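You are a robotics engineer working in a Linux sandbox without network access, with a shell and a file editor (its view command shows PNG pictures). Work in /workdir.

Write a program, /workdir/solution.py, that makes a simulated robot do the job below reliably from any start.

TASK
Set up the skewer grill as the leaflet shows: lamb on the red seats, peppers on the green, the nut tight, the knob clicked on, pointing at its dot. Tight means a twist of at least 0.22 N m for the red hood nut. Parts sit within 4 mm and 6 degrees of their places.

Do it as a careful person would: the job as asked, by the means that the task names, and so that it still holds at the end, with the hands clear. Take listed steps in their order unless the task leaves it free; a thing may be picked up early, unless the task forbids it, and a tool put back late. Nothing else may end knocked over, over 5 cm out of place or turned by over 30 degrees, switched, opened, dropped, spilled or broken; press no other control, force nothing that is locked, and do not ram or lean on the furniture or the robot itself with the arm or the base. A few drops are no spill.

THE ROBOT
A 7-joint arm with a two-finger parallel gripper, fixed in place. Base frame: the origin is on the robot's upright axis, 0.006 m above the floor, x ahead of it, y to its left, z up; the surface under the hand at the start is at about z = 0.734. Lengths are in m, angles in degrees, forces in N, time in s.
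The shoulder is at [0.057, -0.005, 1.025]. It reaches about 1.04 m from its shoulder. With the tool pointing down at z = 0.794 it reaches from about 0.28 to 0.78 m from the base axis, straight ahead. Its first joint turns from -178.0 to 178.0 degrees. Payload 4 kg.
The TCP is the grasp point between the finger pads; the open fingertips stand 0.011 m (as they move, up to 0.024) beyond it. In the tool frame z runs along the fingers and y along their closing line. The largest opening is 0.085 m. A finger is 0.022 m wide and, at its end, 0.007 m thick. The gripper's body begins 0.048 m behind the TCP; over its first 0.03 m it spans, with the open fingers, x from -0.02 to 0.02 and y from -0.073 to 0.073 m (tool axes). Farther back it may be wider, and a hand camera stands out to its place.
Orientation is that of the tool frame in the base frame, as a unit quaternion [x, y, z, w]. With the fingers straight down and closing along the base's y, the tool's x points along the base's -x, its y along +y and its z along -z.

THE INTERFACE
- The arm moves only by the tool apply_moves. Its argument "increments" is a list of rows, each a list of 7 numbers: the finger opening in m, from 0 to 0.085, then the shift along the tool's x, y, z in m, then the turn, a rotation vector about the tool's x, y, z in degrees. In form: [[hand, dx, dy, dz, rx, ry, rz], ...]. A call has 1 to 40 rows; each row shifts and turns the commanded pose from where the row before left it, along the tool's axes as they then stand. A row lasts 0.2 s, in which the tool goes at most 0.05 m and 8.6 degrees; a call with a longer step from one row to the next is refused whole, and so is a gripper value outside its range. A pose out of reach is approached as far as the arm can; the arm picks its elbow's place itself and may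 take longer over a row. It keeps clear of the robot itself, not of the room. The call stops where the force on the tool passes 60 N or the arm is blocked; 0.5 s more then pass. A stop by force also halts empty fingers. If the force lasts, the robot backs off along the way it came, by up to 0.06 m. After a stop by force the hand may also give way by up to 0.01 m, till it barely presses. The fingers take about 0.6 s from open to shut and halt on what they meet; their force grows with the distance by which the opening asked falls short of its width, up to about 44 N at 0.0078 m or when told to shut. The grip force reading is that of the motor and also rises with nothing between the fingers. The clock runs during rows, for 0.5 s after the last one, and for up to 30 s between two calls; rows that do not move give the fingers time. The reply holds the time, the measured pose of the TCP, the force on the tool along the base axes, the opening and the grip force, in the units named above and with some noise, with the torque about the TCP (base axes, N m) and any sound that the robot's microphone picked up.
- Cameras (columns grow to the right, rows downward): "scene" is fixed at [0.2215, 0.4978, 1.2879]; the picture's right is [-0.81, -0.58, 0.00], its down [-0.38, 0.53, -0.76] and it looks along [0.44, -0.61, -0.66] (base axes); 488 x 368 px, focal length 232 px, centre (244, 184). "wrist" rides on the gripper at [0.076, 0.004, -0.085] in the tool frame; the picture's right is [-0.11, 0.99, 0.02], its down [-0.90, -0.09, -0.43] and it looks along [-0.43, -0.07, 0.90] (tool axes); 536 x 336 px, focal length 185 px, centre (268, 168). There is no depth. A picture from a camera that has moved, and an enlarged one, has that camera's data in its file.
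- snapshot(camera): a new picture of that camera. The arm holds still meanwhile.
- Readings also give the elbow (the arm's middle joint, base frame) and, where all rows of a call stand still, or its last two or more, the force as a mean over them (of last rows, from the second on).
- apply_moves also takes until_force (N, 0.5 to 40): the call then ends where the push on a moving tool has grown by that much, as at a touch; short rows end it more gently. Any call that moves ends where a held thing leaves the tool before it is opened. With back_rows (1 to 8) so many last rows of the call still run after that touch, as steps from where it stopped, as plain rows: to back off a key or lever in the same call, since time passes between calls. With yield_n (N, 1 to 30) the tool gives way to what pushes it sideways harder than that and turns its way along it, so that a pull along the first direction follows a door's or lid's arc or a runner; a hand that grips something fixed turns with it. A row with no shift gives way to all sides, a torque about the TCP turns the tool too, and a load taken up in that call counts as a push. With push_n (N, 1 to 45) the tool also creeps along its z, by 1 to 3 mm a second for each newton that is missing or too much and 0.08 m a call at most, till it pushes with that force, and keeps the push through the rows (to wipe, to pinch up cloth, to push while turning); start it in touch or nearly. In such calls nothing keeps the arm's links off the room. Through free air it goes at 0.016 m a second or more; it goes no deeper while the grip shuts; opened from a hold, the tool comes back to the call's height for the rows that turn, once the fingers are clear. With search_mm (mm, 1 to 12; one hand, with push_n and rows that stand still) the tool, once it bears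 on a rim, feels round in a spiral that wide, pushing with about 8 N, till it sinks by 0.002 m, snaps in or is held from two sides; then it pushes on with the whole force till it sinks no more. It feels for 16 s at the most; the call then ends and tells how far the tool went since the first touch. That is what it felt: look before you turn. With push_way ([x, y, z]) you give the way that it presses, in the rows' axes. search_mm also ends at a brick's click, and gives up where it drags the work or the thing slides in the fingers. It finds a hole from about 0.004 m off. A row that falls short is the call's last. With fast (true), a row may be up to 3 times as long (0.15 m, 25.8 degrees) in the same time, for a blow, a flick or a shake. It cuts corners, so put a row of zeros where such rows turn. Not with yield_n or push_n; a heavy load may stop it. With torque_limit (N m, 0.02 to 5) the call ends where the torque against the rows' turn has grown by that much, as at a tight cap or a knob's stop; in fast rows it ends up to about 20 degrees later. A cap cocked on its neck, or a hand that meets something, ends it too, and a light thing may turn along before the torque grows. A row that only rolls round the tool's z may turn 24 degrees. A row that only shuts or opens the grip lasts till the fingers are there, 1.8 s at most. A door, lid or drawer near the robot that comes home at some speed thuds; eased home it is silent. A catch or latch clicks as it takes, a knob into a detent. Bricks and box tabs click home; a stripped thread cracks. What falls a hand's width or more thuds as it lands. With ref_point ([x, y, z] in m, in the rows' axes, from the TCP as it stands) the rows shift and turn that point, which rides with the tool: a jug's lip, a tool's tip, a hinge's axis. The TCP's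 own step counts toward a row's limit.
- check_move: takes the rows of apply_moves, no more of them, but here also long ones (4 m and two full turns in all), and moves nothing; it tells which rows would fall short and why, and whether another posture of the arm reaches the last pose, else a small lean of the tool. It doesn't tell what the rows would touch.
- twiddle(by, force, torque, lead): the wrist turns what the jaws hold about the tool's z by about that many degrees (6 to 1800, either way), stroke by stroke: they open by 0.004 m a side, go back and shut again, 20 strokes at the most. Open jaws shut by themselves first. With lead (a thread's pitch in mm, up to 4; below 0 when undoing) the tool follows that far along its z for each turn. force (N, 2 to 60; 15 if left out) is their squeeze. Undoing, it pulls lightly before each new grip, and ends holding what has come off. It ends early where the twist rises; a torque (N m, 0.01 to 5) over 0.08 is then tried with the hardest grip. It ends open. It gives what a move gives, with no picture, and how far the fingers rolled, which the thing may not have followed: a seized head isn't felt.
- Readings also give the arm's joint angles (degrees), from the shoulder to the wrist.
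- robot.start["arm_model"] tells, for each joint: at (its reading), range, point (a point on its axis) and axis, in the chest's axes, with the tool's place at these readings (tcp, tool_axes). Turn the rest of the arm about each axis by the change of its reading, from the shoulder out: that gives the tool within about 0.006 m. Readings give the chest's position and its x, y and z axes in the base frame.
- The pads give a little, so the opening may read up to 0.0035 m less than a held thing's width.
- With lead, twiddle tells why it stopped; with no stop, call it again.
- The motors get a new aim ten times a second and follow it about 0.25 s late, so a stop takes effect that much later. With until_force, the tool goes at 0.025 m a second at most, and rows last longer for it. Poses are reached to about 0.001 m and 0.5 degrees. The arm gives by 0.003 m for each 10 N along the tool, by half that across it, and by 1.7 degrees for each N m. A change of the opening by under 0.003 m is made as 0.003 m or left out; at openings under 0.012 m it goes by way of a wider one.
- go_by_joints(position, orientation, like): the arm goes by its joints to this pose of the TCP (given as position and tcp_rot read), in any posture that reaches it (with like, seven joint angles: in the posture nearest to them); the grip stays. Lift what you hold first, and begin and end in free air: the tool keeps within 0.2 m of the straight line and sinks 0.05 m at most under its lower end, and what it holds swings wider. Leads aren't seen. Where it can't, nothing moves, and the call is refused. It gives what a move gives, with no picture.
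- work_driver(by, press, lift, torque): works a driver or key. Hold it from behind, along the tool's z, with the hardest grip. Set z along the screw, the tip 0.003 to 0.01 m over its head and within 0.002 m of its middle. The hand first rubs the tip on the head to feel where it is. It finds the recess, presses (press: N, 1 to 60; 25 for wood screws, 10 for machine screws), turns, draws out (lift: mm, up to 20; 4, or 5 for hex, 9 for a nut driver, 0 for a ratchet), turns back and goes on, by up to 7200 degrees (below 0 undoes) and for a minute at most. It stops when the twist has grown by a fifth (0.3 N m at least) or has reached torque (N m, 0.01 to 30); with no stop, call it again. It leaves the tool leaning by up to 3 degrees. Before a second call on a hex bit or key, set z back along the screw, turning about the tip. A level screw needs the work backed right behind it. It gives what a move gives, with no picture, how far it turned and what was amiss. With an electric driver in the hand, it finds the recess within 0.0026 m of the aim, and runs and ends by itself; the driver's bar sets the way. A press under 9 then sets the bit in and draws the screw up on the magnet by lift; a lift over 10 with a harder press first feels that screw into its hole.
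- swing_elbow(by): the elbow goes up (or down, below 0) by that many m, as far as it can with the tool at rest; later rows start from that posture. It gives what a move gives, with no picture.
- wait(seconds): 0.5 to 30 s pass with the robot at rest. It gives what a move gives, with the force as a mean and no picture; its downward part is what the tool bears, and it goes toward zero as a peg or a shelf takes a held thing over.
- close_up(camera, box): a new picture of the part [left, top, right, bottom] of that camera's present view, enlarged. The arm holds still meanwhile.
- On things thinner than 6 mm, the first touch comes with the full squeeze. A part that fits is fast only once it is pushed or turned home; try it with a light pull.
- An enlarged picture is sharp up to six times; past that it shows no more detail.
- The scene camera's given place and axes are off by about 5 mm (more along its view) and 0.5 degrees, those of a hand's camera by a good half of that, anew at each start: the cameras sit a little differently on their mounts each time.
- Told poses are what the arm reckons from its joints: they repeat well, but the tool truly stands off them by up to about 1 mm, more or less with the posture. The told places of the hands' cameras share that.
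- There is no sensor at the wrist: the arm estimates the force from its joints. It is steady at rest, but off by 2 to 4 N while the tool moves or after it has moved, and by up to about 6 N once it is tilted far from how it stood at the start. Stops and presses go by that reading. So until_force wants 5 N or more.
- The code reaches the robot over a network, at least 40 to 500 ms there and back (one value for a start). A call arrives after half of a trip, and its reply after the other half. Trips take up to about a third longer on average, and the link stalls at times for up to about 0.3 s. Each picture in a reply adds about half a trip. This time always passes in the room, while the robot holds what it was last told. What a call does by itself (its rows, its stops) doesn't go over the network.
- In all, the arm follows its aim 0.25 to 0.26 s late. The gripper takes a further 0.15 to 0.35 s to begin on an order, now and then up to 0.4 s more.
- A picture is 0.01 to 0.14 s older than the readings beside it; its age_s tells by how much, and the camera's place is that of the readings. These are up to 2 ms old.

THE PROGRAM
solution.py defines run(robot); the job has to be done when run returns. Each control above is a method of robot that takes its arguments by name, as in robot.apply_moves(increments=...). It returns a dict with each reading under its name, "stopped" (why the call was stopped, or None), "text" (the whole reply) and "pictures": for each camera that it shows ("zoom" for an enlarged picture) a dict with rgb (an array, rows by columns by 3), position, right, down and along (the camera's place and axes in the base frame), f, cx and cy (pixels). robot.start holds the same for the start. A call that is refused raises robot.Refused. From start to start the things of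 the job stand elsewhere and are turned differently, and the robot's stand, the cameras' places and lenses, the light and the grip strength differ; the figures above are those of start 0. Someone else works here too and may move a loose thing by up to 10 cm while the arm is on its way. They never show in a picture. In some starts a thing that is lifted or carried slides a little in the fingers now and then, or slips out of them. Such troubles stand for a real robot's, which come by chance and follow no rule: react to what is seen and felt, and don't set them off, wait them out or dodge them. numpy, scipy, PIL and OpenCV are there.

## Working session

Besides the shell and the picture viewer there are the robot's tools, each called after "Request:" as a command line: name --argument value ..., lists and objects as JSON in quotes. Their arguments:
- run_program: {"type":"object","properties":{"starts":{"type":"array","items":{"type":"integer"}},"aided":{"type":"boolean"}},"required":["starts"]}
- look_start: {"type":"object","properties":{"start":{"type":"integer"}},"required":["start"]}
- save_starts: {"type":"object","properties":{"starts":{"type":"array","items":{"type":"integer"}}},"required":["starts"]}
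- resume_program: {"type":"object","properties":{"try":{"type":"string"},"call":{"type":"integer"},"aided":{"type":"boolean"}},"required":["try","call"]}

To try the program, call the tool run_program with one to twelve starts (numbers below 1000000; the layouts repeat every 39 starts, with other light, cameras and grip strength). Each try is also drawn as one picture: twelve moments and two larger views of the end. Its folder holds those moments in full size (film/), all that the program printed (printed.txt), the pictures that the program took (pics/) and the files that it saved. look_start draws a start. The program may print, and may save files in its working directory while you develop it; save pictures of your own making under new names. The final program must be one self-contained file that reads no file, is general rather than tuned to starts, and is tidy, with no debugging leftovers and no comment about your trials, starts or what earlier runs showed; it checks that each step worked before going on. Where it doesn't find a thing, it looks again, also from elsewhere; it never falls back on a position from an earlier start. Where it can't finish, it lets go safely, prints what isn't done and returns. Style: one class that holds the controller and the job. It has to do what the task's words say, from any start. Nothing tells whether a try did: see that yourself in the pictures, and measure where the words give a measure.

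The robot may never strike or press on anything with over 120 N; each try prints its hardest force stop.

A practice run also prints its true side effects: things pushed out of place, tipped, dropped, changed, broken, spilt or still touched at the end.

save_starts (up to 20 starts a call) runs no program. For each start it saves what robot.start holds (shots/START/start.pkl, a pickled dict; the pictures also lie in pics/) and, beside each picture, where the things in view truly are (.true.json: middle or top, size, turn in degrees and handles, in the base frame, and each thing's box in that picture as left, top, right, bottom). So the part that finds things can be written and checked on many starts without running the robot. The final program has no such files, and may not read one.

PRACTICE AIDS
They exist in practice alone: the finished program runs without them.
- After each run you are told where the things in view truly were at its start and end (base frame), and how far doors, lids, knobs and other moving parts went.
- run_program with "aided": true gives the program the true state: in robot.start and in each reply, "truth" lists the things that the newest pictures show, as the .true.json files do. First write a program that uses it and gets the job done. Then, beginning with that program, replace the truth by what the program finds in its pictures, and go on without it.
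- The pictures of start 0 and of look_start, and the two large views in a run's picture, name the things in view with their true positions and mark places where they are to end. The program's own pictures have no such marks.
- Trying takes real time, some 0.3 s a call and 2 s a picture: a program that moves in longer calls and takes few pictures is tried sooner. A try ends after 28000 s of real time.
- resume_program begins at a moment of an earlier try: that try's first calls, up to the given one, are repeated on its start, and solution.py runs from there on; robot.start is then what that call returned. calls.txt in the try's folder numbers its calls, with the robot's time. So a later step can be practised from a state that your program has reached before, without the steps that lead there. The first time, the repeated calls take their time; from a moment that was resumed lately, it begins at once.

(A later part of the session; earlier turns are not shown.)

```bash
cd /workdir && sed -n 520,900p solution.py
```

```text
    return turned([(outer - 1, low), (outer, low), (outer, high), (inner, high), (inner, low), (outer - 1, low)])


def kind_of(name, **traits):
    """A kind of thing: its shape and coloured spots for the eye, its hull (mm) for the planner."""
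    defaults = dict(paint=np.zeros((0, 7)), hull=[], blocks=[], round=True, freedom=np.ones(6), count=1, rests=[],
                    squeeze=OPEN)
    return Record(name=name, **{**defaults, **traits})


def grip(width, height, pitch, depth, cost=0.0, spin=0, final=True, slack=6):
    """A grip across a part's axis at a height, the fingertips 'depth' beyond that point (mm).

    A positive pitch swings the part's foot towards the camera. A grip that is not 'final'
    serves only to lay the part down where it can be gripped better. The part may be
    narrower there than 'width' by up to 'slack'.
    """
    return Record(width=width * MM, height=height * MM, depth=depth * MM, cost=cost, final=final, slack=slack * MM,
                  tool=about(Z, spin) @ about(Y, 180 - pitch))


def low_grip(width, height, pitch, lowest, **options):
    """A grip whose fingertips reach down to the height 'lowest'."""
    depth = (height - lowest - 11 * abs(np.sin(np.radians(pitch)))) / np.cos(np.radians(pitch))
    return grip(width, height, pitch, depth, **options)


def handle_grip(pitch, beyond):
    """A grip on a skewer's handle whose fingertips reach 'beyond' its axis."""
    sine, cosine = np.abs(np.sin(np.radians(pitch))), np.cos(np.radians(pitch))
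    final = 35 <= pitch <= 60
    return grip(12.6, 134 - 9 * cosine, pitch, (beyond - 11 * abs(cosine)) / sine, final=final,
                cost=(12 - beyond) / 4 + (abs(pitch - 48) / 15 if final else 1))


def press(top, pitch, spin):
    """Shut fingers, whose lowest edge bears on the middle of a part's top."""
    return low_grip(0, top + 11 / np.sin(np.radians(pitch)), pitch, top, cost=pitch / 10, spin=spin)


def skewer(name, seat_colour, food, handle_colour):
    return kind_of(
        name=name, colours=[seat_colour, VIVID], seat_colour=seat_colour, count=3, size=0.05, spacing=1.2 * MM, middle=70 * MM * Z,
        shape=[turned([(0, 0), (0.6, 0), (2.4, 5), (2.4, 120)], drawn='contour'),
               turned([(0, 31), (15, 31), (18, 50), (18, 100), (16, 110), (0, 110)], drawn=None),
               turned([(0, 119), (4.7, 119), (6.1, 122), (6.1, 146.8), (4.7, 149.8), (0, 149.8)], drawn='contour')],
        paint=np.vstack(food + [band(handle_colour, 5, [121, 126, 131, 137, 143, 148]),
                                band(handle_colour, 3, [149], 3, 0)]),
        hull=[(3, 0, 31), (17, 31, 110), (6, 110, 150)], entry=27, squeeze=3.5 * MM, sure=0.45, rests=[(90, 15, [], [])],
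        grips=[handle_grip(pitch, beyond) for pitch in (37, 48, 59) for beyond in (8.5, 12)]
        + [handle_grip(pitch * side, 8) for pitch in (50, 70, 90, 110, 130) for side in (-1, 1) if pitch * side != 50]
        + [grip(12.6, 134, pitch, 12, cost=3, final=False) for pitch in (-25, 0, 25)]
        + [grip(39, height, pitch * side, 8, cost=6, final=False, slack=21)
           for height in (45, 70, 96) for pitch in (62, 90, 118) for side in (-1, 1)])


SIDEWAYS = -135, -90, -45, 45, 90, 135, 180
SEATS = 64 * direction(np.arange(30, 360, 60))
GRILL = kind_of(
    name='grill', size=0.08, round=False, freedom=(1, 1, 1, 0, 0, 1), spacing=3 * MM, middle=45 * MM * Z,
    shape=[turned([(22, 40), (29, 40), (29, 46.2), (28.2, 47), (23, 47), (20.8, 44.8), (20.8, 40), (22, 40)],
                  seat, 'contour') for seat in SEATS]
    + [turned([(0, 41), (22, 41), (22, 50), (14, 50), (14, 199), (3.9, 199), (3.9, 226), (0, 226)], drawn=None)],
    paint=np.vstack([band(RED_OR_GREEN, 25, [46], 8, 0, seat) for seat in SEATS]
                    + [band(PALE, 8, [42], 3, 0, seat) for seat in SEATS]
                    + [patch(DARK, [110, 128, 144], [-38, -12, 12, 38], 30)]),
    hull=[(98, 0, 40), (93, 40, 47), (14, 47, 199), (4, 199, 228)], blocks=[((88, -44, 0), (150, 44, 30))])
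GRILL_DETAILS = [rod(4, 199.5, 227, drawn='contour'), rod(97.5, 0, 39.5, drawn=None),
                 block((90, -44, 29.4), (150, 44, 29.5), 'contour'), rod(3, 30, 42, at=(127, 0, 0), drawn='contour'),
                 rod(3, 30, 30.1, at=(102.5, 0, 0), drawn='contour')]
BOARD = kind_of(
    name='board', size=0.15, round=False, freedom=(1, 1, 0, 0, 0, 1), spacing=4 * MM, middle=np.array([-127, 0, 10]) * MM,
    shape=[block((-287, -140, 9.9), (33, 140, 10), 'contour'), block((-20, -132, 10.5), (20, 132, 38))]
    + [rod(2.8, 38.3, 38.4, at=(0, y, 0), drawn='contour') for y in np.arange(-112.5, 113, 45)],
    paint=patch(WOOD, [-280, -265, -200, -130, -60, 0, 27], [-134, -120, -45, 45, 120, 134], 10),
    blocks=[((-287, -140, 0), (33, 140, 10)), ((-20, -132, 0), (20, 132, 38))])
TABLE = kind_of(
    name='table', size=0.5, round=False, freedom=(1, 1, 0, 0, 0, 1), spacing=20 * MM, middle=np.zeros(3),
    shape=[block((-470, -600, -0.1), (400, 600, 0), 'contour')],
    blocks=[((-470, -1200, -40), (400, 600, 0)), ((-1500, 605, -700), (600, 700, 1500)),
            ((400, -1200, -700), (500, 700, 1500))])
BEFORE_THE_TABLE = kind_of(name='empty room', shape=[], blocks=[((-1500, -1200, -300), (-520, 700, 300))])
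LEAFLET = kind_of(
    name='leaflet', size=0.15, round=False, freedom=(1, 1, 0, 0, 0, 1), spacing=12 * MM, middle=150 * MM * Z, lean=30.8,
    shape=[block((-0.1, y, 7), (0, y + 0.1, 272), 'contour') for y in np.arange(-205, 206, 102.5)]
    + [block((-0.1, -205, z), (0, 205, z + 0.1), 'contour') for z in (7, 139.5, 272)]
    + [block((1, -214, 0), (1.1, 214, 303.5), 'contour')],
    blocks=[((0, -215, 0), (20, 215, 305))])
CUP = kind_of(
    name='cup', size=0.018, count=6, spacing=2 * MM, middle=15 * MM * Z,
    shape=[turned([(0, 0), (19.7, 0), (19.8, 4), (23, 24), (19.7, 24), (16.9, 3.5), (7, 3.5), (7, 31), (5.7, 31),
                   (3.2, 22), (3.2, 4), (0, 4)])],
    grips=[low_grip(46, 23, pitch, lowest, cost=abs(pitch) / 30 + (lowest - 9.5) / 3)
           for pitch in (-30, -18, 0, 18, 30) for lowest in (9.5, 12)]
    + [grip(46, 20, pitch, 8, cost=abs(pitch) / 20, final=False) for pitch in SIDEWAYS],
    entry=8, hull=[(23, 0, 25), (7, 25, 31)], step=3, sure=0.52,
    rests=[(0, 15, [0], [0]), (24, 14, turns(6), [0]), (83, 22, turns(18), [0]), (163, 15, turns(6), [0])])
GUARD = kind_of(
    name='guard', size=0.06, spacing=3 * MM, middle=65 * MM * Z, shape=[tube(23, 26, 0, 130)],
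    grips=[grip(52, 104, pitch * side, 11, cost=abs(pitch - 50) / 30) for pitch in (40, 52, 65, 80) for side in (-1, 1)]
    + [grip(52, 65, pitch, 11, cost=2, final=False) for pitch in (-90, 90)],
    entry=188, hull=[(26, 0, 130)], step=5, sure=0.52, rests=[(0, 65, [0], [0]), (90, 26, turns(18) / 2, [0])])
HOOD = kind_of(
    name='hood', size=0.08, spacing=3 * MM, middle=15 * MM * Z,
    shape=[turned([(85, 0), (88, 0), (88, 13), (86, 15), (18, 15), (18, 30), (4.6, 30), (4.6, 11), (85, 11), (85, 0)])],
    grips=[low_grip(36, 26, pitch, 17, cost=abs(pitch) / 8) for pitch in (-24, -12, 0, 12, 24)],
    entry=38.5, hull=[(88, 0, 15), (18, 15, 30)], step=5, sure=0.48, rests=[(0, 15, [0], [0]), (180, 15, [0], [0])])
LAMB = skewer('lamb skewer', RED, [band(RED, 12, [35, 42, 49, 64, 70, 76, 90, 98, 106]), band(PALE, 13, [56.5, 82.5], 8)], VIVID)
PEPPER = skewer('pepper skewer', GREEN, [band(GREEN, 13, [35, 40, 65, 71, 97, 105]), band(YELLOW, 13, [55.5, 86.5], 10),
                                         band(PALE, 13, [46, 77.5])], GREEN)
SKEWERS = LAMB, PEPPER
NUT = kind_of(
    name='nut', colours=[CRIMSON], size=0.014, spacing=1.5 * MM, middle=11 * MM * Z,
    shape=[turned([(0, 0), (16.3, 0), (16.3, 18), (13, 20.5), (7, 21.7), (0, 22)], drawn='contour')],
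    paint=np.vstack([band(CRIMSON, 14, [2, 16], 10), band(CRIMSON, 8, [20], 5, 0), band(CRIMSON, 11, [0], 5, 180)]),
    grips=[low_grip(33, 12, pitch, lowest, cost=lowest / 3 + abs(pitch) / 20)
           for pitch in (-30, -15, 0, 15, 30) for lowest in (3, 11)]
    + [grip(33, 10, pitch, 4, cost=abs(pitch) / 20 + 4, final=False) for pitch in SIDEWAYS],
    entry=0, hull=[(17, 0, 22)], step=1.5, sure=0.66,
    rests=[(0, 11, [0], [0]), (28, 14, turns(6), [0]), (90, 17, turns(16), [0]), (180, 11, [0], [0])])
SCREWING_GRIP = low_grip(33, 12, 0, 4)
KNOB = kind_of(
    name='knob', colours=[VIVID, WOOD], size=0.014, round=False, spacing=1.5 * MM, middle=11 * MM * Z,
    shape=[turned([(0, 0), (16, 0), (16, 11), (14, 13), (0, 13)], drawn='contour'),
           block((-14.5, -5.5, 10), (14.5, 5.5, 26), 'contour'), block((2.2, -1.6, 26.3), (13.2, 1.6, 26.4), 'contour')],
    paint=np.vstack([band(ORANGE, 14, [2, 10], 8), patch(ORANGE, np.arange(-11, -3), 0, 26),
                     patch(PALE, np.arange(4, 12), 0, 26), band(ORANGE, 11, [0], 5, 180)]),
    grips=[low_grip(11, 22, pitch, 14, cost=abs(pitch) / 20, spin=spin)
           for pitch in (-20, 0, 12, 20, 30) for spin in (0, 180)]
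    + [low_grip(32, 16, pitch, 2, cost=3 + pitch / 20, spin=spin * side)
       for pitch in (24, 32, 42) for spin in (45, 60, 72, 84) for side in (-1, 1)]
    + [grip(32, 7, pitch, 4, cost=abs(pitch) / 20, spin=spin, final=False) for pitch in SIDEWAYS for spin in turns(12)],
    entry=12, hull=[(16, 0, 26)], step=1.5, sure=0.6,
    rests=[(0, 11, [0], turns(24)), (28, 14, turns(6), turns(18)), (100, 15, turns(12), turns(12)),
           (180, 15, [0], turns(12) / 2)])
PRESSES = [press(26, pitch, spin) for pitch in (12, 22, 32, 42) for spin in range(-90, 91, 18)]
PARTS = LAMB, PEPPER, HOOD, GUARD, KNOB, NUT, CUP


# ---------------------------------------------------------------- fitting shapes to pictures

def thing(kind, origin, axes, scale):
    return Record(kind=kind, origin=origin, axes=axes, scale=scale, score=0.0)


def in_room(part, points):
    return part.origin + part.scale * np.asarray(points) @ part.axes.T


def in_part(part, points):
    return (points - part.origin) @ part.axes / part.scale


def unhidden(view, points, others):
    """Whether points are behind none of the other things."""
    seen = np.ones(len(points), bool)
    for other in others:
        local, eye = in_part(other, points), in_part(other, view.eye)
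        for piece in other.kind.shape:
            seen &= ~hidden_by(piece, local, eye, -2 * MM)
    return seen


def trace(view, part, others=()):
    """A part's outline in a view: its points, their pixels and normals, and which are in sight."""
    points, tangents = outline(part.kind.shape, in_part(part, view.eye), part.kind.spacing)
    pixels, ahead = (project(view, in_room(part, p))[0] for p in (points, points + 1e-5 * tangents))
    seen = (sample(view.free, pixels) > 0.9) & unhidden(view, in_room(part, points), others)
    return points, pixels, unit(ahead - pixels)[:, ::-1] * [1, -1], seen


def doubled(normals):
    return np.stack([normals[..., 0] ** 2 - normals[..., 1] ** 2, 2 * normals[..., 0] * normals[..., 1]], -1)


def pixels_per_metre(view, point):
    return view.f / max(project(view, point)[1], 0.06)


def nearest_edges(view, pixels, normals, reach):
    """Along each normal, the offset (pixels) to the likeliest edge within reach, and its weight."""
    offsets = np.arange(-np.ceil(reach) - 1, np.ceil(reach) + 1.1, 0.5)
    field = sample(view.edges, pixels[:, None] + offsets[:, None] * normals[:, None])
    slope = np.sqrt(np.maximum(dot(field, doubled(normals)[:, None]) - 0.6 * norm(field), 0) / 0.4)
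    left, here, right = slope[:, :-2], slope[:, 1:-1], slope[:, 2:]
    merit = ((here > left) & (here >= right)) * here / (here + 3) * np.exp(-(offsets[1:-1] / reach) ** 2)
    best = np.arange(len(pixels)), merit.argmax(1)
    fine = 0.25 * (right - left)[best] / np.maximum((2 * here - left - right)[best], 1e-6)
    return offsets[1:-1][best[1]] + np.clip(fine, -0.5, 0.5), (merit[best] > 0) * here[best] ** 2 / (here[best] ** 2 + 3)


def edge_targets(views, part, reach, others):
    """For each view: outline points, normals, where along them the edges lie, and the tolerance."""
    targets = []
    for view in views:
        points, pixels, normals, seen = trace(view, part, others)
        points, pixels, normals = points[seen], pixels[seen], normals[seen]
        span = np.clip(reach * pixels_per_metre(view, part.origin), 1.5, 25)
        offsets, weights = nearest_edges(view, pixels, normals, span)
        targets.append(Record(view=view, points=points, normals=normals, weights=weights, span=span,
                              places=dot(pixels, normals) + offsets))
    return targets


def solve(targets, locate, spread, value):
    """Robust least squares for values, each about 'spread' from zero, that put outlines on edges."""
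    def misses(trial):
        return np.concatenate([(dot(locate(trial, t.view, t.points), t.normals) - t.places) * 3 / t.span
                               for t in targets] + [trial / spread])

    trust = np.concatenate([t.weights for t in targets])
    miss = misses(value)
    slopes = np.array([(misses(value + step) - miss) / step.sum() for step in np.diag(spread * 1e-4)]).T
    change = np.zeros(len(value))
    for _ in range(5):
        now = miss + slopes @ change
        weights = np.ones(len(miss))
        weights[:len(trust)] = trust / (1 + (now[:len(trust)] / 1.5) ** 2) ** 2
        weighted = slopes.T * weights
        change -= np.linalg.solve(weighted @ slopes, weighted @ now)
    return value + change


def edge_score(views, part, others=()):
    """The share of a part's outline that lies on edges; much of it out of sight counts against it."""
    total = count = 0
    for view in views:
        _, pixels, normals, seen = trace(view, part, others)
        span = max(0.7 * MM * pixels_per_metre(view, part.origin), 1.0)
        offsets, weights = nearest_edges(view, pixels[seen], normals[seen], 1.5 * span)
        total += np.sum(weights * np.exp(-0.5 * (offsets / span) ** 2))
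        count += seen.sum() + 0.03 * len(seen)
    return total / max(count, 1)


# ---------------------------------------------------------------- finding things

def middle_of(part):
    return in_room(part, part.kind.middle)


def placed(kind, middle, axes, scale):
    return thing(kind, middle - scale * axes @ kind.middle, axes, scale)


def pivoted(part, height, **traits):
    """A part that fits will turn about the point of its axis at this height."""
    return changed(part, kind=changed(part.kind, middle=height * Z, **traits))


def best_of(parts):
    return max(parts, key=lambda part: part.score)


def hull_balls(part):
    """Balls that fill a part."""
    rows = []
    for radius, low, high in np.array(part.kind.hull) * MM:
        size = min(radius, (high - low) / 2)
        outs = direction(np.linspace(0, 360, int(9 * (radius - size) / size) + 1, endpoint=False))
        rows += [ball_row(out + (low + size) * Z, out + (high - size) * Z, size) for out in outs * (radius - size)]
    balls = np.unique(np.vstack(rows).round(6), axis=0)
    return np.column_stack([in_room(part, balls[:, :3]), balls[:, 3] * part.scale])


def solids_of(part):
    size = MM * part.scale
    return ([cylinder(part.origin, part.axes[:, 2], *np.multiply(row, size)) for row in part.kind.hull]
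            + [box(in_room(part, np.add(low, high) * MM / 2), part.axes, np.subtract(high, low) * size / 2)
               for low, high in part.kind.blocks])


def within(view, points, border=0):
    pixels = project(view, points)[0]
    return np.all((pixels > border) & (pixels < np.array(view.free.shape[::-1]) - border), -1)


def distinct(scores, places, apart, count):
    """Indices of the best-scored places that lie apart from each other."""
    left, kept = np.argsort(-scores), []
    while len(left) and len(kept) < count:
        kept.append(left[0])
        left = left[norm(places[left] - places[left[0]]) > apart]
    return np.array(kept, int)


def thinned_outlines(views, part, others=(), most=80):
    """For each view, some outline points (from the part's middle) and their doubled normals."""
    outlines = []
    for view in views:
        points, _, normals, _ = trace(view, part)
        keep = np.flatnonzero(unhidden(view, in_room(part, points), others))
        keep = keep[np.linspace(0, len(keep) - 1, most * len(keep) // max(len(points), 1)).astype(int)]
        outlines.append((view, (points[keep] - part.kind.middle) * part.scale, doubled(normals[keep]) / most))
    return outlines


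def outline_scores(outlines, middles, axes, blur):
    """For each pose, how well outlines lie on the edges, these blurred by so many mm."""
    total = count = np.zeros(len(middles))
    for view, points, normals in outlines:
        pixels = project(view, middles[:, None] + points @ transposed(axes))[0]
        field = soft_edges(view, blur * MM * pixels_per_metre(view, middles[0]), pixels)
        total = total + np.einsum('ijk,jk->i', field, normals)
        count = count + sample(view.free, pixels) @ norm(normals)
    return total / (count + 0.4)


def paint_scores(views, kind, scale, middles, axes):
    """For each pose, the share of a kind's coloured spots that the pictures bear out."""
    points = middles[:, None] + scale * (kind.paint[:, :3] - kind.middle) @ transposed(axes)
    total, count = np.zeros((2, len(middles)))
    for view in views if len(kind.paint) else ():
        seen = np.flatnonzero(within(view, middles, -100))
        column, row = np.clip(np.rint(project(view, points[seen])[0]).astype(int).T, 0,
                              np.reshape(view.free.shape[::-1], (2, 1, 1)) - 1)
        facing = kind.paint[:, 3:6] @ apply(transposed(axes[seen]), unit(view.eye - middles[seen])).T
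        weights = ramp(facing, -0.3, 0) * view.free[row, column]
        total[seen] += np.sum(weights * view.colours[row, column, kind.paint[:, 6:].astype(int)], 0)
        count[seen] += weights.sum(0)
    return total / 255 / (count + 0.15 * len(kind.paint) + 0.01)


def stride(kind, spread):
    """How far (mm) the largest of these shifts and turns moves a kind's outline."""
    return max(spread[:3].max(), np.radians(spread[3:].max()) * kind.size / MM)


def climb(kind, merit, middles, axes, spread, rounds, basis=np.eye(3)):
    """Poses bettered by random steps; each round keeps so many and steps by that share of 'spread'."""
    random = np.random.default_rng(0)
    scores = merit(middles, axes, 1)
    for count, share in rounds:
        pointers = np.hstack([axes[..., 2], axes[..., 0] * (not kind.round)]) * kind.size
        best = distinct(scores, np.hstack([middles, pointers]), 1.5 * share * stride(kind, spread) * MM, count)
        steps = random.normal(size=(len(best), 1000 // len(best), 6)) * spread * share
        steps[:, 0] = 0
        middles = (middles[best, None] + steps[..., :3] @ basis.T * MM).reshape(-1, 3)
        turns, axis = steps[..., 3:] @ basis.T, axes[best, None, :, 2] * kind.round
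        axes = (rotation(turns - axis * dot(turns, axis)[..., None]) @ axes[best, None]).reshape(-1, 3, 3)
        scores = merit(middles, axes, share)
    best = scores.argmax()
    return middles[best], axes[best], scores[best]


def leeway(kind, shift):
    """Shifts (mm) and turns that move a kind's outline by about 'shift', as far as it is free to."""
    return np.repeat([shift, np.degrees(shift * MM / kind.size)], 3) * kind.freedom


def refine(views, part, others=(), spread=None, basis=np.eye(3)):
    """A part fitted to the pictures, by shifts (mm) and turns of about 'spread' along the basis."""
    if not views:
        return changed(part, score=0.0)
    kind, scale = part.kind, part.scale
    spread = leeway(kind, 3) if spread is None else np.array(spread)
    outlines = thinned_outlines(views, part, others, 120)

    def merit(middles, axes, share):
        strayed = np.hstack([(middles - middle_of(part)) @ basis / MM, rotation_vector(axes @ part.axes.T) @ basis])
        return (outline_scores(outlines, middles, axes, 0.7 * max(stride(kind, spread) * share, 1))
                + 0.5 * paint_scores(views, kind, scale, middles, axes) - 0.003 * norm(strayed / (spread + 0.01)) ** 2)

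    def posed(value):
        return placed(kind, middle + basis @ value[:3] * MM, rotation(basis @ value[3:]) @ axes, scale)

    middle, axes, _ = climb(kind, merit, middle_of(part)[None], part.axes[None], spread,
                            ((1, 1), (10, 0.7), (8, 0.5), (5, 0.35), (3, 0.2)), basis)
    value = np.zeros(6)
    for reach in (1.5, 1, 1):
        value = solve(edge_targets(views, posed(value), reach * MM, others),
                      lambda trial, view, points: project(view, in_room(posed(trial), points))[0],
                      np.maximum(spread / 10, 1e-3), value)
    return changed(posed(value), score=edge_score(views, posed(value), others))


def by_colour(views, kind, scale, middles, table, tries=12000):
    """The pose above the table, near one of the likely middles, that best bears out a kind's colours."""
    def merit(middles, axes, _):
        lowest = np.min(middles[:, 2:] + axes[:, 2] @ ends.T, 1)
        return paint_scores(views, kind, scale, middles, axes) - 20 * np.maximum(table - lowest, 0)
```

```bash
cd /workdir && sed -n 900,1320p solution.py
```

```text
        return paint_scores(views, kind, scale, middles, axes) - 20 * np.maximum(table - lowest, 0)

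    ends = scale * (np.vstack([kind.paint[:, :3], np.zeros(3)]) - kind.middle)
    random = np.random.default_rng(0)
    axes = frame(random.normal(size=(tries, 3)) * random.choice([0.1, 9, 9], (tries, 1)) * kind.freedom[3] + Z)
    middle, axes, score = climb(kind, merit, random.choice(middles, tries), axes @ about(Z, random.uniform(0, 360, tries)),
                                leeway(kind, max(4, 80 * kind.size)),
                                ((100, 1), (60, 1), (40, 0.8), (25, 0.7), (15, 0.5), (10, 0.4), (5, 0.3), (3, 0.2)))
    return changed(placed(kind, middle, axes, scale), score=score)


def blob_scores(views, points, colours, size):
    """How much each point looks like the middle of a patch of these colours and this size."""
    total = count = 0
    for view in views:
        mask, width = view.colours[..., colours].max(-1) * view.free / np.float32(255), size * view.f / view.distance
        blobs = cv2.GaussianBlur(mask, (0, 0), 0.2 * width) - 0.6 * cv2.blur(mask, (int(2.5 * width),) * 2)
        pixels = project(view, points)[0]
        total, count = total + sample(blobs, pixels), count + sample(view.free, pixels)
    return total / (count + 0.7)


def covered(view, parts):
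    """A view in which the pixels of some parts tell nothing of colours any more."""
    mask, colours = np.zeros(view.free.shape, np.uint8), view.colours.copy()
    for part in parts:
        for radius, low, high in part.kind.hull:
            rims = np.vstack([radius * direction(turns(18)) + z * Z for z in (low, high)])
            cv2.fillConvexPoly(mask, cv2.convexHull(np.int32(np.rint(project(view, in_room(part, rims * MM))[0]))), 1)
    colours[mask > 0] = 64
    return changed(view, colours=colours)


def by_edges(views, kind, scale, spots, poses, step, count, plane=(X, Y)):
    """The likeliest poses of a kind, searched in steps (mm) over squares whose middles are 'spots'."""
    shifts = np.column_stack(grid(*[(np.arange(SQUARE) - (SQUARE - 1) / 2) * step * MM] * 2)) @ np.array(plane)
    found = []
    for spot, (axes, offset) in itertools.product(spots, poses):
        middles, showing = spot + offset + shifts, best_views(views, spot + offset)
        outlines = thinned_outlines(showing, placed(kind, spot + offset, axes, scale))
        scores = (outline_scores(outlines, middles, axes, 0.6 * step)
                  + 0.5 * paint_scores(showing, kind, scale, middles, np.tile(axes, (len(middles), 1, 1))))
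        found += [changed(placed(kind, middles[i], axes, scale), score=scores[i])
                  for i in distinct(scores, shifts, 0.03, 3)]
    return [found[i] for i in distinct(np.array([part.score for part in found]),
                                       np.array([middle_of(part) for part in found]), 0.02, count)]


def best_views(views, point, count=4):
    showing = [view for view in views if sample(view.free, project(view, point)[0]) > 0.5]
    return sorted(showing, key=lambda view: norm(view.eye - point))[:count]


def spread_over(centre, radius, step, heights=0):
    """Points of a grid over a disc, at heights above it."""
    along = np.arange(-(radius // step), radius // step + 1) * step
    points = np.column_stack(grid(along, along, heights))
    return centre + points[norm(points[:, :2]) <= radius]


def clash(part, other):
    """How deep two things reach into each other, thin rods aside."""
    balls = hull_balls(part)
    balls = balls[balls[:, 3] > 4 * MM]
    return max(np.max(balls[:, 3] - distance_to(solid, balls[:, :3])) for solid in solids_of(other))


def chosen(parts, known, count, least):
    """The best-scored parts, upright ones rather, that stand clear of each other and of the known things."""
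    kept = []
    for part in sorted(parts, key=lambda part: -part.score * (7 + part.axes[2, 2] * (part.kind not in SKEWERS))):
        if part.score > least and len(kept) < count and all(clash(part, other) < 12 * MM for other in known + kept):
            kept.append(part)
    return kept


def likely_middles(views, kind, centre, radius, known):
    """Free places whose colours suit a kind, their scores, and the views without the known things."""
    points = spread_over(centre, radius, 0.008, np.arange(0.012, 0.02 + kind.middle[2] * 1.1, 0.008))
    views = [covered(view, [other for other in known if len(other.kind.paint)]) for view in views]
    scores = blob_scores(views, points, kind.colours, 0.03)
    points, scores = points[scores > 0.25], scores[scores > 0.25]
    free = np.all([distance_to(solid, points) > 3 * MM for other in known for solid in solids_of(other)], 0)
    return points[free], scores[free], views


def paint_score(views, part):
    return paint_scores(views, part.kind, part.scale, middle_of(part)[None], part.axes[None])[0]


def skewer_candidates(views, kind, scale, centre, radius, known, count):
    found = []
    for _ in range(count + 4):
        sure = chosen(found, known, count, kind.sure)
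        if len(sure) == count:
            break
        middles, _, masked = likely_middles(views, kind, centre, radius, known + found)
        if not len(middles):
            break
        rough = by_colour(masked, kind, scale, middles, centre[2])
        showing = best_views(views, middle_of(rough))
        part = best_of(refine(showing, rough, known + sure, leeway(kind, shift)) for shift in (2, 3, 5))
        found.append(changed(part, score=part.score * ramp(paint_score(views, part), 0.25, 0.5)))
    return found


def candidates(views, kind, scale, centre, radius, known, count):
    """What may be things of a kind on a disc of the table; the search ends once 'count' of them are sure."""
    if kind in SKEWERS:
        return skewer_candidates(views, kind, scale, centre, radius, known, count)
    spots = spread_over(centre, radius + SQUARE * kind.step * MM / 2, SQUARE * kind.step * MM)
    if len(kind.paint):
        middles, scores, _ = likely_middles(views, kind, centre, radius, known)
        spots = middles[distinct(scores, middles, 0.018, 14)] * (X + Y) + centre * Z
    found = []
    for lean, height, azimuths, spins in kind.rests:
        sure = chosen(found, known, count, kind.sure)
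        if len(sure) == count:
            break
        poses = [(about(Z, azimuth) @ about(Y, lean) @ about(Z, spin), (height + under) * MM * scale * Z)
                 for azimuth, spin, under in itertools.product(azimuths, spins, (5,) if lean else (0, 10))]
        for part in by_edges(views, kind, scale, spots, poses, kind.step, count + 12):
            showing = best_views(views, middle_of(part))
            if (all(clash(part, other) < 14 * MM for other in known + sure)
                    and sum(trace(view, part, known)[3].mean() for view in showing) > 1.2):
                part = refine(showing, refine(showing, part, known, leeway(kind, 4)), known)
                tint = max(paint_score([view], part) for view in showing) if len(kind.paint) else 1
                found.append(changed(part, score=part.score * ramp(tint, 0, 0.78)))
    return found


def find_grill(views, centre, radius, scale):
    """The likeliest pose of the grill by its coloured seats and dark control box."""
    points = spread_over(centre, radius, 0.01, GRILL.middle[2])
    spots = points[distinct(blob_scores(views, points, [RED_OR_GREEN], 0.3), points, 0.09, 6)]
    rough = best_of(by_colour(views, GRILL, scale, spread_over(spot, 0.06, 0.003), -np.inf) for spot in spots)
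    axes = about(Z, turns(6)) @ rough.axes
    scores = paint_scores(views, GRILL, scale, np.tile(middle_of(rough), (6, 1)), axes)
    return changed(rough, axes=axes[scores.argmax()], score=scores.max())


def calibrate(sightings, grill):
    """The errors of camera and joints, and the grill, from pairs of a view and the grill as fitted to it alone."""
    def posed(value):
        return thing(GRILL, grill.origin + value[13:16] * MM, about(Z, value[16]) @ grill.axes, grill.scale + value[17])

    targets = [edge_targets([view], seen, MM, ())[0] for view, seen in sightings]
    spread = np.array([3] * 3 + [0.3] * 3 + [0.1] * 7 + [30] * 3 + [10, 0.1]) / 3
    value = np.zeros(18)
    for slack in (100, 10, 3, 1, 1):
        value = solve([changed(target, span=target.span * slack) for target in targets],
                      lambda trial, view, points: project(corrected(view, trial[:13]), in_room(posed(trial), points))[0],
                      spread * slack, value)
    return value[:13], posed(value)


def find_board(views, centre, scale):
    points = spread_over(centre, 0.5, 0.01)
    spot = points[blob_scores(views, points, [WOOD], 0.28).argmax()]
    poses = [(axes, BOARD.middle * Z * scale) for axes in about(Z, turns(90))]
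    showing = best_views(views, spot, 6)
    return best_of(refine(showing, refine(showing, part, (), leeway(BOARD, 6)))
                   for part in by_edges(views, BOARD, scale, [spot], poses, 9, 5))


def find_leaflet(views, centre):
    leaning = about(Z, np.arange(-48, 49, 6)) @ about(Y, LEAFLET.lean)
    rough = by_edges(views, LEAFLET, 1.0, spread_over(centre + 0.25 * X, 0.25, 0.16),
                     [(axes, axes @ LEAFLET.middle) for axes in leaning], 8, 6)
    return best_of(refine(views, part, (), leeway(LEAFLET, 8)) for part in rough)


def find_table(views, leaflet):
    poses = [(axes, np.zeros(3)) for axes in about(Z, azimuth_of(leaflet.axes[:, 0]) + np.arange(-20, 20.1, 0.7))]
    return best_of(refine(views, part, (), leeway(TABLE, 8))
                   for part in by_edges(views, TABLE, 1.0, [leaflet.origin], poses, 9, 4))


# ---------------------------------------------------------------- looking at a part from close by

def point_scores(view, skewer, points, axes):
    """For each pose of a skewer, how well a picture shows its rod tapering to an end at the point."""
    lines = ((0.6, 0.3), (2.3, 5.4), 0.6), ((2.5, 7), (2.5, 14), 0.4), ((2.5, -5), (2.5, 2), -0.3)
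    across = unit(np.cross(axes[..., 2], view.eye - points))
    total = 0
    for (start, end, weight), side in itertools.product(lines, (-1, 1)):
        plane = np.stack([side * across, axes[..., 2]], 1) * MM * skewer.scale
        pixels = project(view, points[:, None] + np.linspace(start, end, 6) @ plane)[0]
        field = sample(view.edges, pixels)
        power = np.maximum(-dot(field, doubled(unit(pixels[:, -1:] - pixels[:, :1]))) - 0.8 * norm(field), 0) * 5
        total = total + weight / 2 * np.mean(np.sqrt(power) / (np.sqrt(power) + 2), 1)
    past_the_food = ramp(angle_between(axes[..., 2], unit(view.eye - points)), 17, 20)
    return total * past_the_food


def swung(skewer, turn):
    """The point and axes of a held skewer after turns about its grip."""
    pivot, axes = skewer.grip.height * Z, turn @ skewer.axes
    return in_room(skewer, pivot) - skewer.scale * axes @ pivot, axes


def sight_swing(views, skewer):
    """A held skewer as it has roughly swung in the fingers.

    Every foreshortened pose lies on the colours of the food; they fall off just past the true one.
    """
    pitches = np.arange(50, -75, -1)
    points, axes = swung(skewer, about(Y, pitches))
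    colours = paint_scores(views, skewer.kind, skewer.scale, points + skewer.scale * axes @ skewer.kind.middle, axes)
    best = ndimage.gaussian_filter1d(np.maximum.accumulate(colours), 4, order=1).argmax()
    return changed(skewer, origin=points[best], axes=axes[best]) if abs(pitches[best]) > 6 else skewer


def sight_point(views, skewer):
    """A held skewer, turned about its handle until its point is where the pictures show it."""
    skewer = sight_swing(views, skewer)
    pitch, roll = grid(np.arange(-14, 14, 0.2), np.arange(-3, 3, 0.1))
    points, axes = swung(skewer, about(Y, pitch) @ about(np.cross(Y, skewer.axes[:, 2]), roll))
    scores = np.mean([point_scores(view, skewer, points, axes) for view in views], 0)
    best = np.argmax(scores - 0.03 * np.log1p(pitch ** 2 / 4 + roll ** 2))
    return changed(skewer, origin=points[best], axes=axes[best], score=scores[best])


def sight_pointer(views, knob, others):
    """A knob on its shaft, turned until its bar and its mark are where the pictures show them."""
    bar = changed(knob, kind=changed(KNOB, shape=[changed(KNOB.shape[0], drawn=None)] + KNOB.shape[1:], spacing=0.7 * MM))
    for spins in (turns(24), np.arange(-8, 9, 2)):
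        seen = [refine(views, changed(bar, origin=knob.origin, axes=about(Z, spin) @ bar.axes), others, (0.7, 0.7, 1, 0, 0, 4))
                for spin in spins]
        bar = max(seen, key=lambda part: part.score + 0.5 * paint_score(views, part))
    return changed(bar, kind=KNOB)


def evidence(view, part):
    """How many points of a fitted part's outline a view bears out."""
    return part.score * trace(view, part)[3].sum()


def sight_hold(view, held):
    """How a part sits in the fingers, where it may have slid or turned; all is in the tool frame."""
    def merit(other):
        return other.score - 0.04 * (other is not kept) - norm(rotation_vector(other.axes @ kept.axes.T)) / 120

    part = pivoted(held, held.grip.height)
    play, plane = leeway(part.kind, 0.6) * (1, 0.6, 1, 0.3, 0.6, 0.3), (X, Z)
    pitches, spins = np.arange(-30, 31, 5), [0]
    if held.kind in SKEWERS:  # only the handle is fitted here, which tells little along the line of sight
        part, play, pitches = pivoted(held, held.grip.height, shape=held.kind.shape[-1:]), np.array([1, 0.5, 1, 0, 0, 0]), [0]
        plane = 0.6 * unit(np.cross(Y, in_room(held, 0.15 * Z) - view.eye)), 0.05 * Y
    elif not held.kind.round:
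        play, spins = leeway(part.kind, 0.6), np.arange(-28, 29, 7)
    kept = refine([view], part, (), play)
    poses = [(about(Y, pitch) @ part.axes @ about(Z, spin), np.zeros(3)) for pitch in pitches for spin in spins]
    slid = [refine([view], rough, (), 2 * play)
            for rough in by_edges([view], part.kind, part.scale, [middle_of(part)], poses, 1.8, 3, plane)]
    part = max([kept] + [other for other in slid if evidence(view, other) > evidence(view, kept)], key=merit)
    return changed(held, origin=part.origin, axes=part.axes, score=part.score)


# ---------------------------------------------------------------- the robot at work

def carried(part, position, axes):
    """A part that is given in a frame, seen from outside that frame."""
    return changed(part, origin=position + axes @ part.origin, axes=axes @ part.axes)


def moved_along(position, axes, part, moved):
    """A pose after it has moved as a part did."""
    turn = moved.axes @ part.axes.T
    return moved.origin + turn @ (position - part.origin), turn @ axes


def holding(part, grip):
    """A part in the tool frame, as a grip holds it."""
    tcp = grip.height * part.scale * Z + grip.tool[:, 2] * (grip.depth * part.scale - fingertip(grip.width * part.scale))
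    return changed(part, origin=-tcp @ grip.tool, axes=grip.tool.T, grip=grip, width=grip.width * part.scale,
                   narrowest=grip.width * part.scale - grip.slack)


def fingertip_height(position, axes):
    return position[..., 2] + 0.02 * axes[..., 2, 2] - 0.011 * np.abs(axes[..., 2, 0])


def cheapest(plans):
    return min(plans, key=lambda plan: plan.cost)


def ensure(condition, complaint):
    if not condition:
        raise RuntimeError(complaint)


def required(plan, complaint):
    ensure(np.isfinite(plan.cost), complaint)
    return plan


def ring(centre, radius):
    return centre + radius * direction(turns(12))


def corners(centre, radius):
    return centre + np.column_stack(grid(*[(-radius, radius)] * 3)) * 0.75


class GrillJob:
    """The robot's controller and the job."""

    def __init__(self, robot):
        self.robot = robot
        start = robot.start
        self.arm = upright_arm(start['arm_model'], np.array(start['chest position']))
        self.errors = np.zeros(13)
        self.palette = self.grill = self.table = self.held = self.doubt = None
        self.sounds, self.setbacks, self.regrips = '', 0, 0
        self.read(start)
        self.aim = (self.position, self.axes)
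        self.opening = OPEN
        camera = view_of(start['pictures']['wrist'], np.zeros((2, 7, 3)))
        tool = np.array(start['chest axes']).T @ np.array(start['arm_model']['tool_axes']).T
        self.camera = corrected(changed(camera, told_eye=(camera.told_eye - self.position) @ tool,
                                        told_axes=tool.T @ camera.told_axes), self.errors)
        self.body = body_balls(self.camera.eye - 0.04 * self.camera.axes[:, 2])
        self.stand = [cylinder(self.arm.point[0], Z, 0.06, -0.5, 0.2), box(Z - 0.54 * X, np.eye(3), (0.5, 0.5, 1)),
                      box(self.arm.point[0] - 0.35 * Z, np.eye(3), (0.12, 0.2, 0.2))]
        self.fixed, self.loose, self.unknown, self.flats = [], [], [], []
        self.places, self.failures = [], []
        self.twists = itertools.cycle((0, 0, 0, 25, -25, 12, -15))

    # ------------------------------------------------------------ what is where

    def target(self, place):
        """The part that belongs in a place, as it would sit there."""
        return thing(place.kind, in_room(self.grill, place.origin), self.grill.axes @ about(Z, 180), self.grill.scale)

    def fitted(self, but=None):
        return [self.target(place) for place in self.places if place.done and place is not but]

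    def assembly(self):
        """The grill as one shape with the parts that sit snugly on it, and the other things."""
        snug = CUP, GUARD, HOOD
        pieces = [changed(piece, at=piece.at + place.origin) for place in self.places
                  if place.done and place.kind in snug for piece in place.kind.shape]
        kind = changed(GRILL, shape=GRILL.shape + GRILL_DETAILS + pieces, paint=np.zeros((0, 7)))
        return changed(self.grill, kind=kind), [part for part in self.fitted() if part.kind not in snug]

    def things(self, but=None):
        return [part for part in [self.grill] * bool(self.grill) + self.fixed + self.fitted(but) + self.loose
                if part is not but]

    def solids(self, but=None):
        return self.stand + self.unknown + [solid for part in [self.table] * bool(self.table) + self.things(but)
                                            for solid in solids_of(part)]

    def hand(self):
        """The hand and what it holds as balls in the tool frame."""
        return np.vstack([finger_balls(self.gap), self.body] + ([hull_balls(self.held)] if self.held else []))

    # ------------------------------------------------------------ moving

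    def read(self, reply):
        self.reply = reply
        self.joints = np.array(reply['joint angles'])
        turned, shift = arm_error(joint_lines(self.arm, self.joints), self.errors[6:])
        self.position = turned @ reply['position'] + shift
        self.axes = turned @ Rotation.from_quat(reply['tcp_rot']).as_matrix()
        self.gap = reply['finger_gap']
        self.sounds += str(reply.get('heard', ''))
        if reply.get('stopped'):
            self.aim = (self.position, self.axes)
        if self.held and (self.gap < self.held.narrowest or 'left the tool' in str(reply['stopped'])):
            name, self.held, self.doubt = self.held.kind.name, None, self.position
            raise RuntimeError(f'the {name} slipped out of the fingers')
        return reply

    def rows(self, steps, **options):
        """Runs rows of shift and turn; tells whether they ran to their end."""
        reply = self.read(self.robot.apply_moves(
            increments=[[float(self.opening), *map(float, step)] for step in steps], **options))
        if 'push_n' in options:
            self.aim = (self.position, self.axes)
        return not reply['stopped']

    def move(self, position, axes=None, speed=0.1, **options):
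        """A straight move of the tool; tells whether it got there."""
        start, now = self.aim
        axes = now if axes is None else axes
        turn = rotation_vector(now.T @ axes)
        count = int(max(norm(position - start) / (0.2 * speed), norm(turn) / 7.6)) + 1
        steps, reached = [], start
        for i, goal in enumerate(np.linspace(start, position, count + 1)[1:]):
            tool = now @ rotation(turn * i / count)
            shift = np.round((goal - reached) @ tool, 4)  # the robot takes whole tenths of a millimetre
            steps.append(np.append(shift, turn / count))
            reached = reached + tool @ shift
        self.aim = (position, axes)
        return all(self.rows(steps[first:first + 40], **options) for first in range(0, count, 40))

    def feel_to(self, position, axes=None, slow=0.012):
        """A straight move that is slow at its end and stops at a touch; tells whether it got there."""
        way = position - self.aim[0]
        return ((norm(way) < 1.4 * slow or self.move(position - slow * unit(way), axes, 0.025, until_force=TOUCH))
                and self.move(position, axes, 0.01, until_force=TOUCH))

    def set_fingers(self, opening):
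        self.opening = np.clip(opening, 0, OPEN)
        self.rows(np.zeros((1, 6)))

    def posture_clearance(self, joints, balls, solids):
        """The gap of the hand and the forearm to the solids in each posture."""
        positions, axes, elbow, wrist = forward(self.arm, joints)
        forearm = ball_row((0, 0, 0), (0, 0, 0.315), 0.065)
        return np.minimum(clearance(balls, positions, axes, solids),
                          clearance(forearm, wrist, frame(elbow - wrist), solids))

    def ladders(self, joints):
        """Rows of postures that lead from a given one with the tool going up or drawing back."""
        position, axes, _, _ = forward(self.arm, joints)
        found = [[tuple(joints)]]
        for way, distances in ((Z, (0.06, 0.13, 0.21, 0.3, 0.4)), (-axes[:, 2], (0.07, 0.16, 0.27))):
            ladder = found[0]
```

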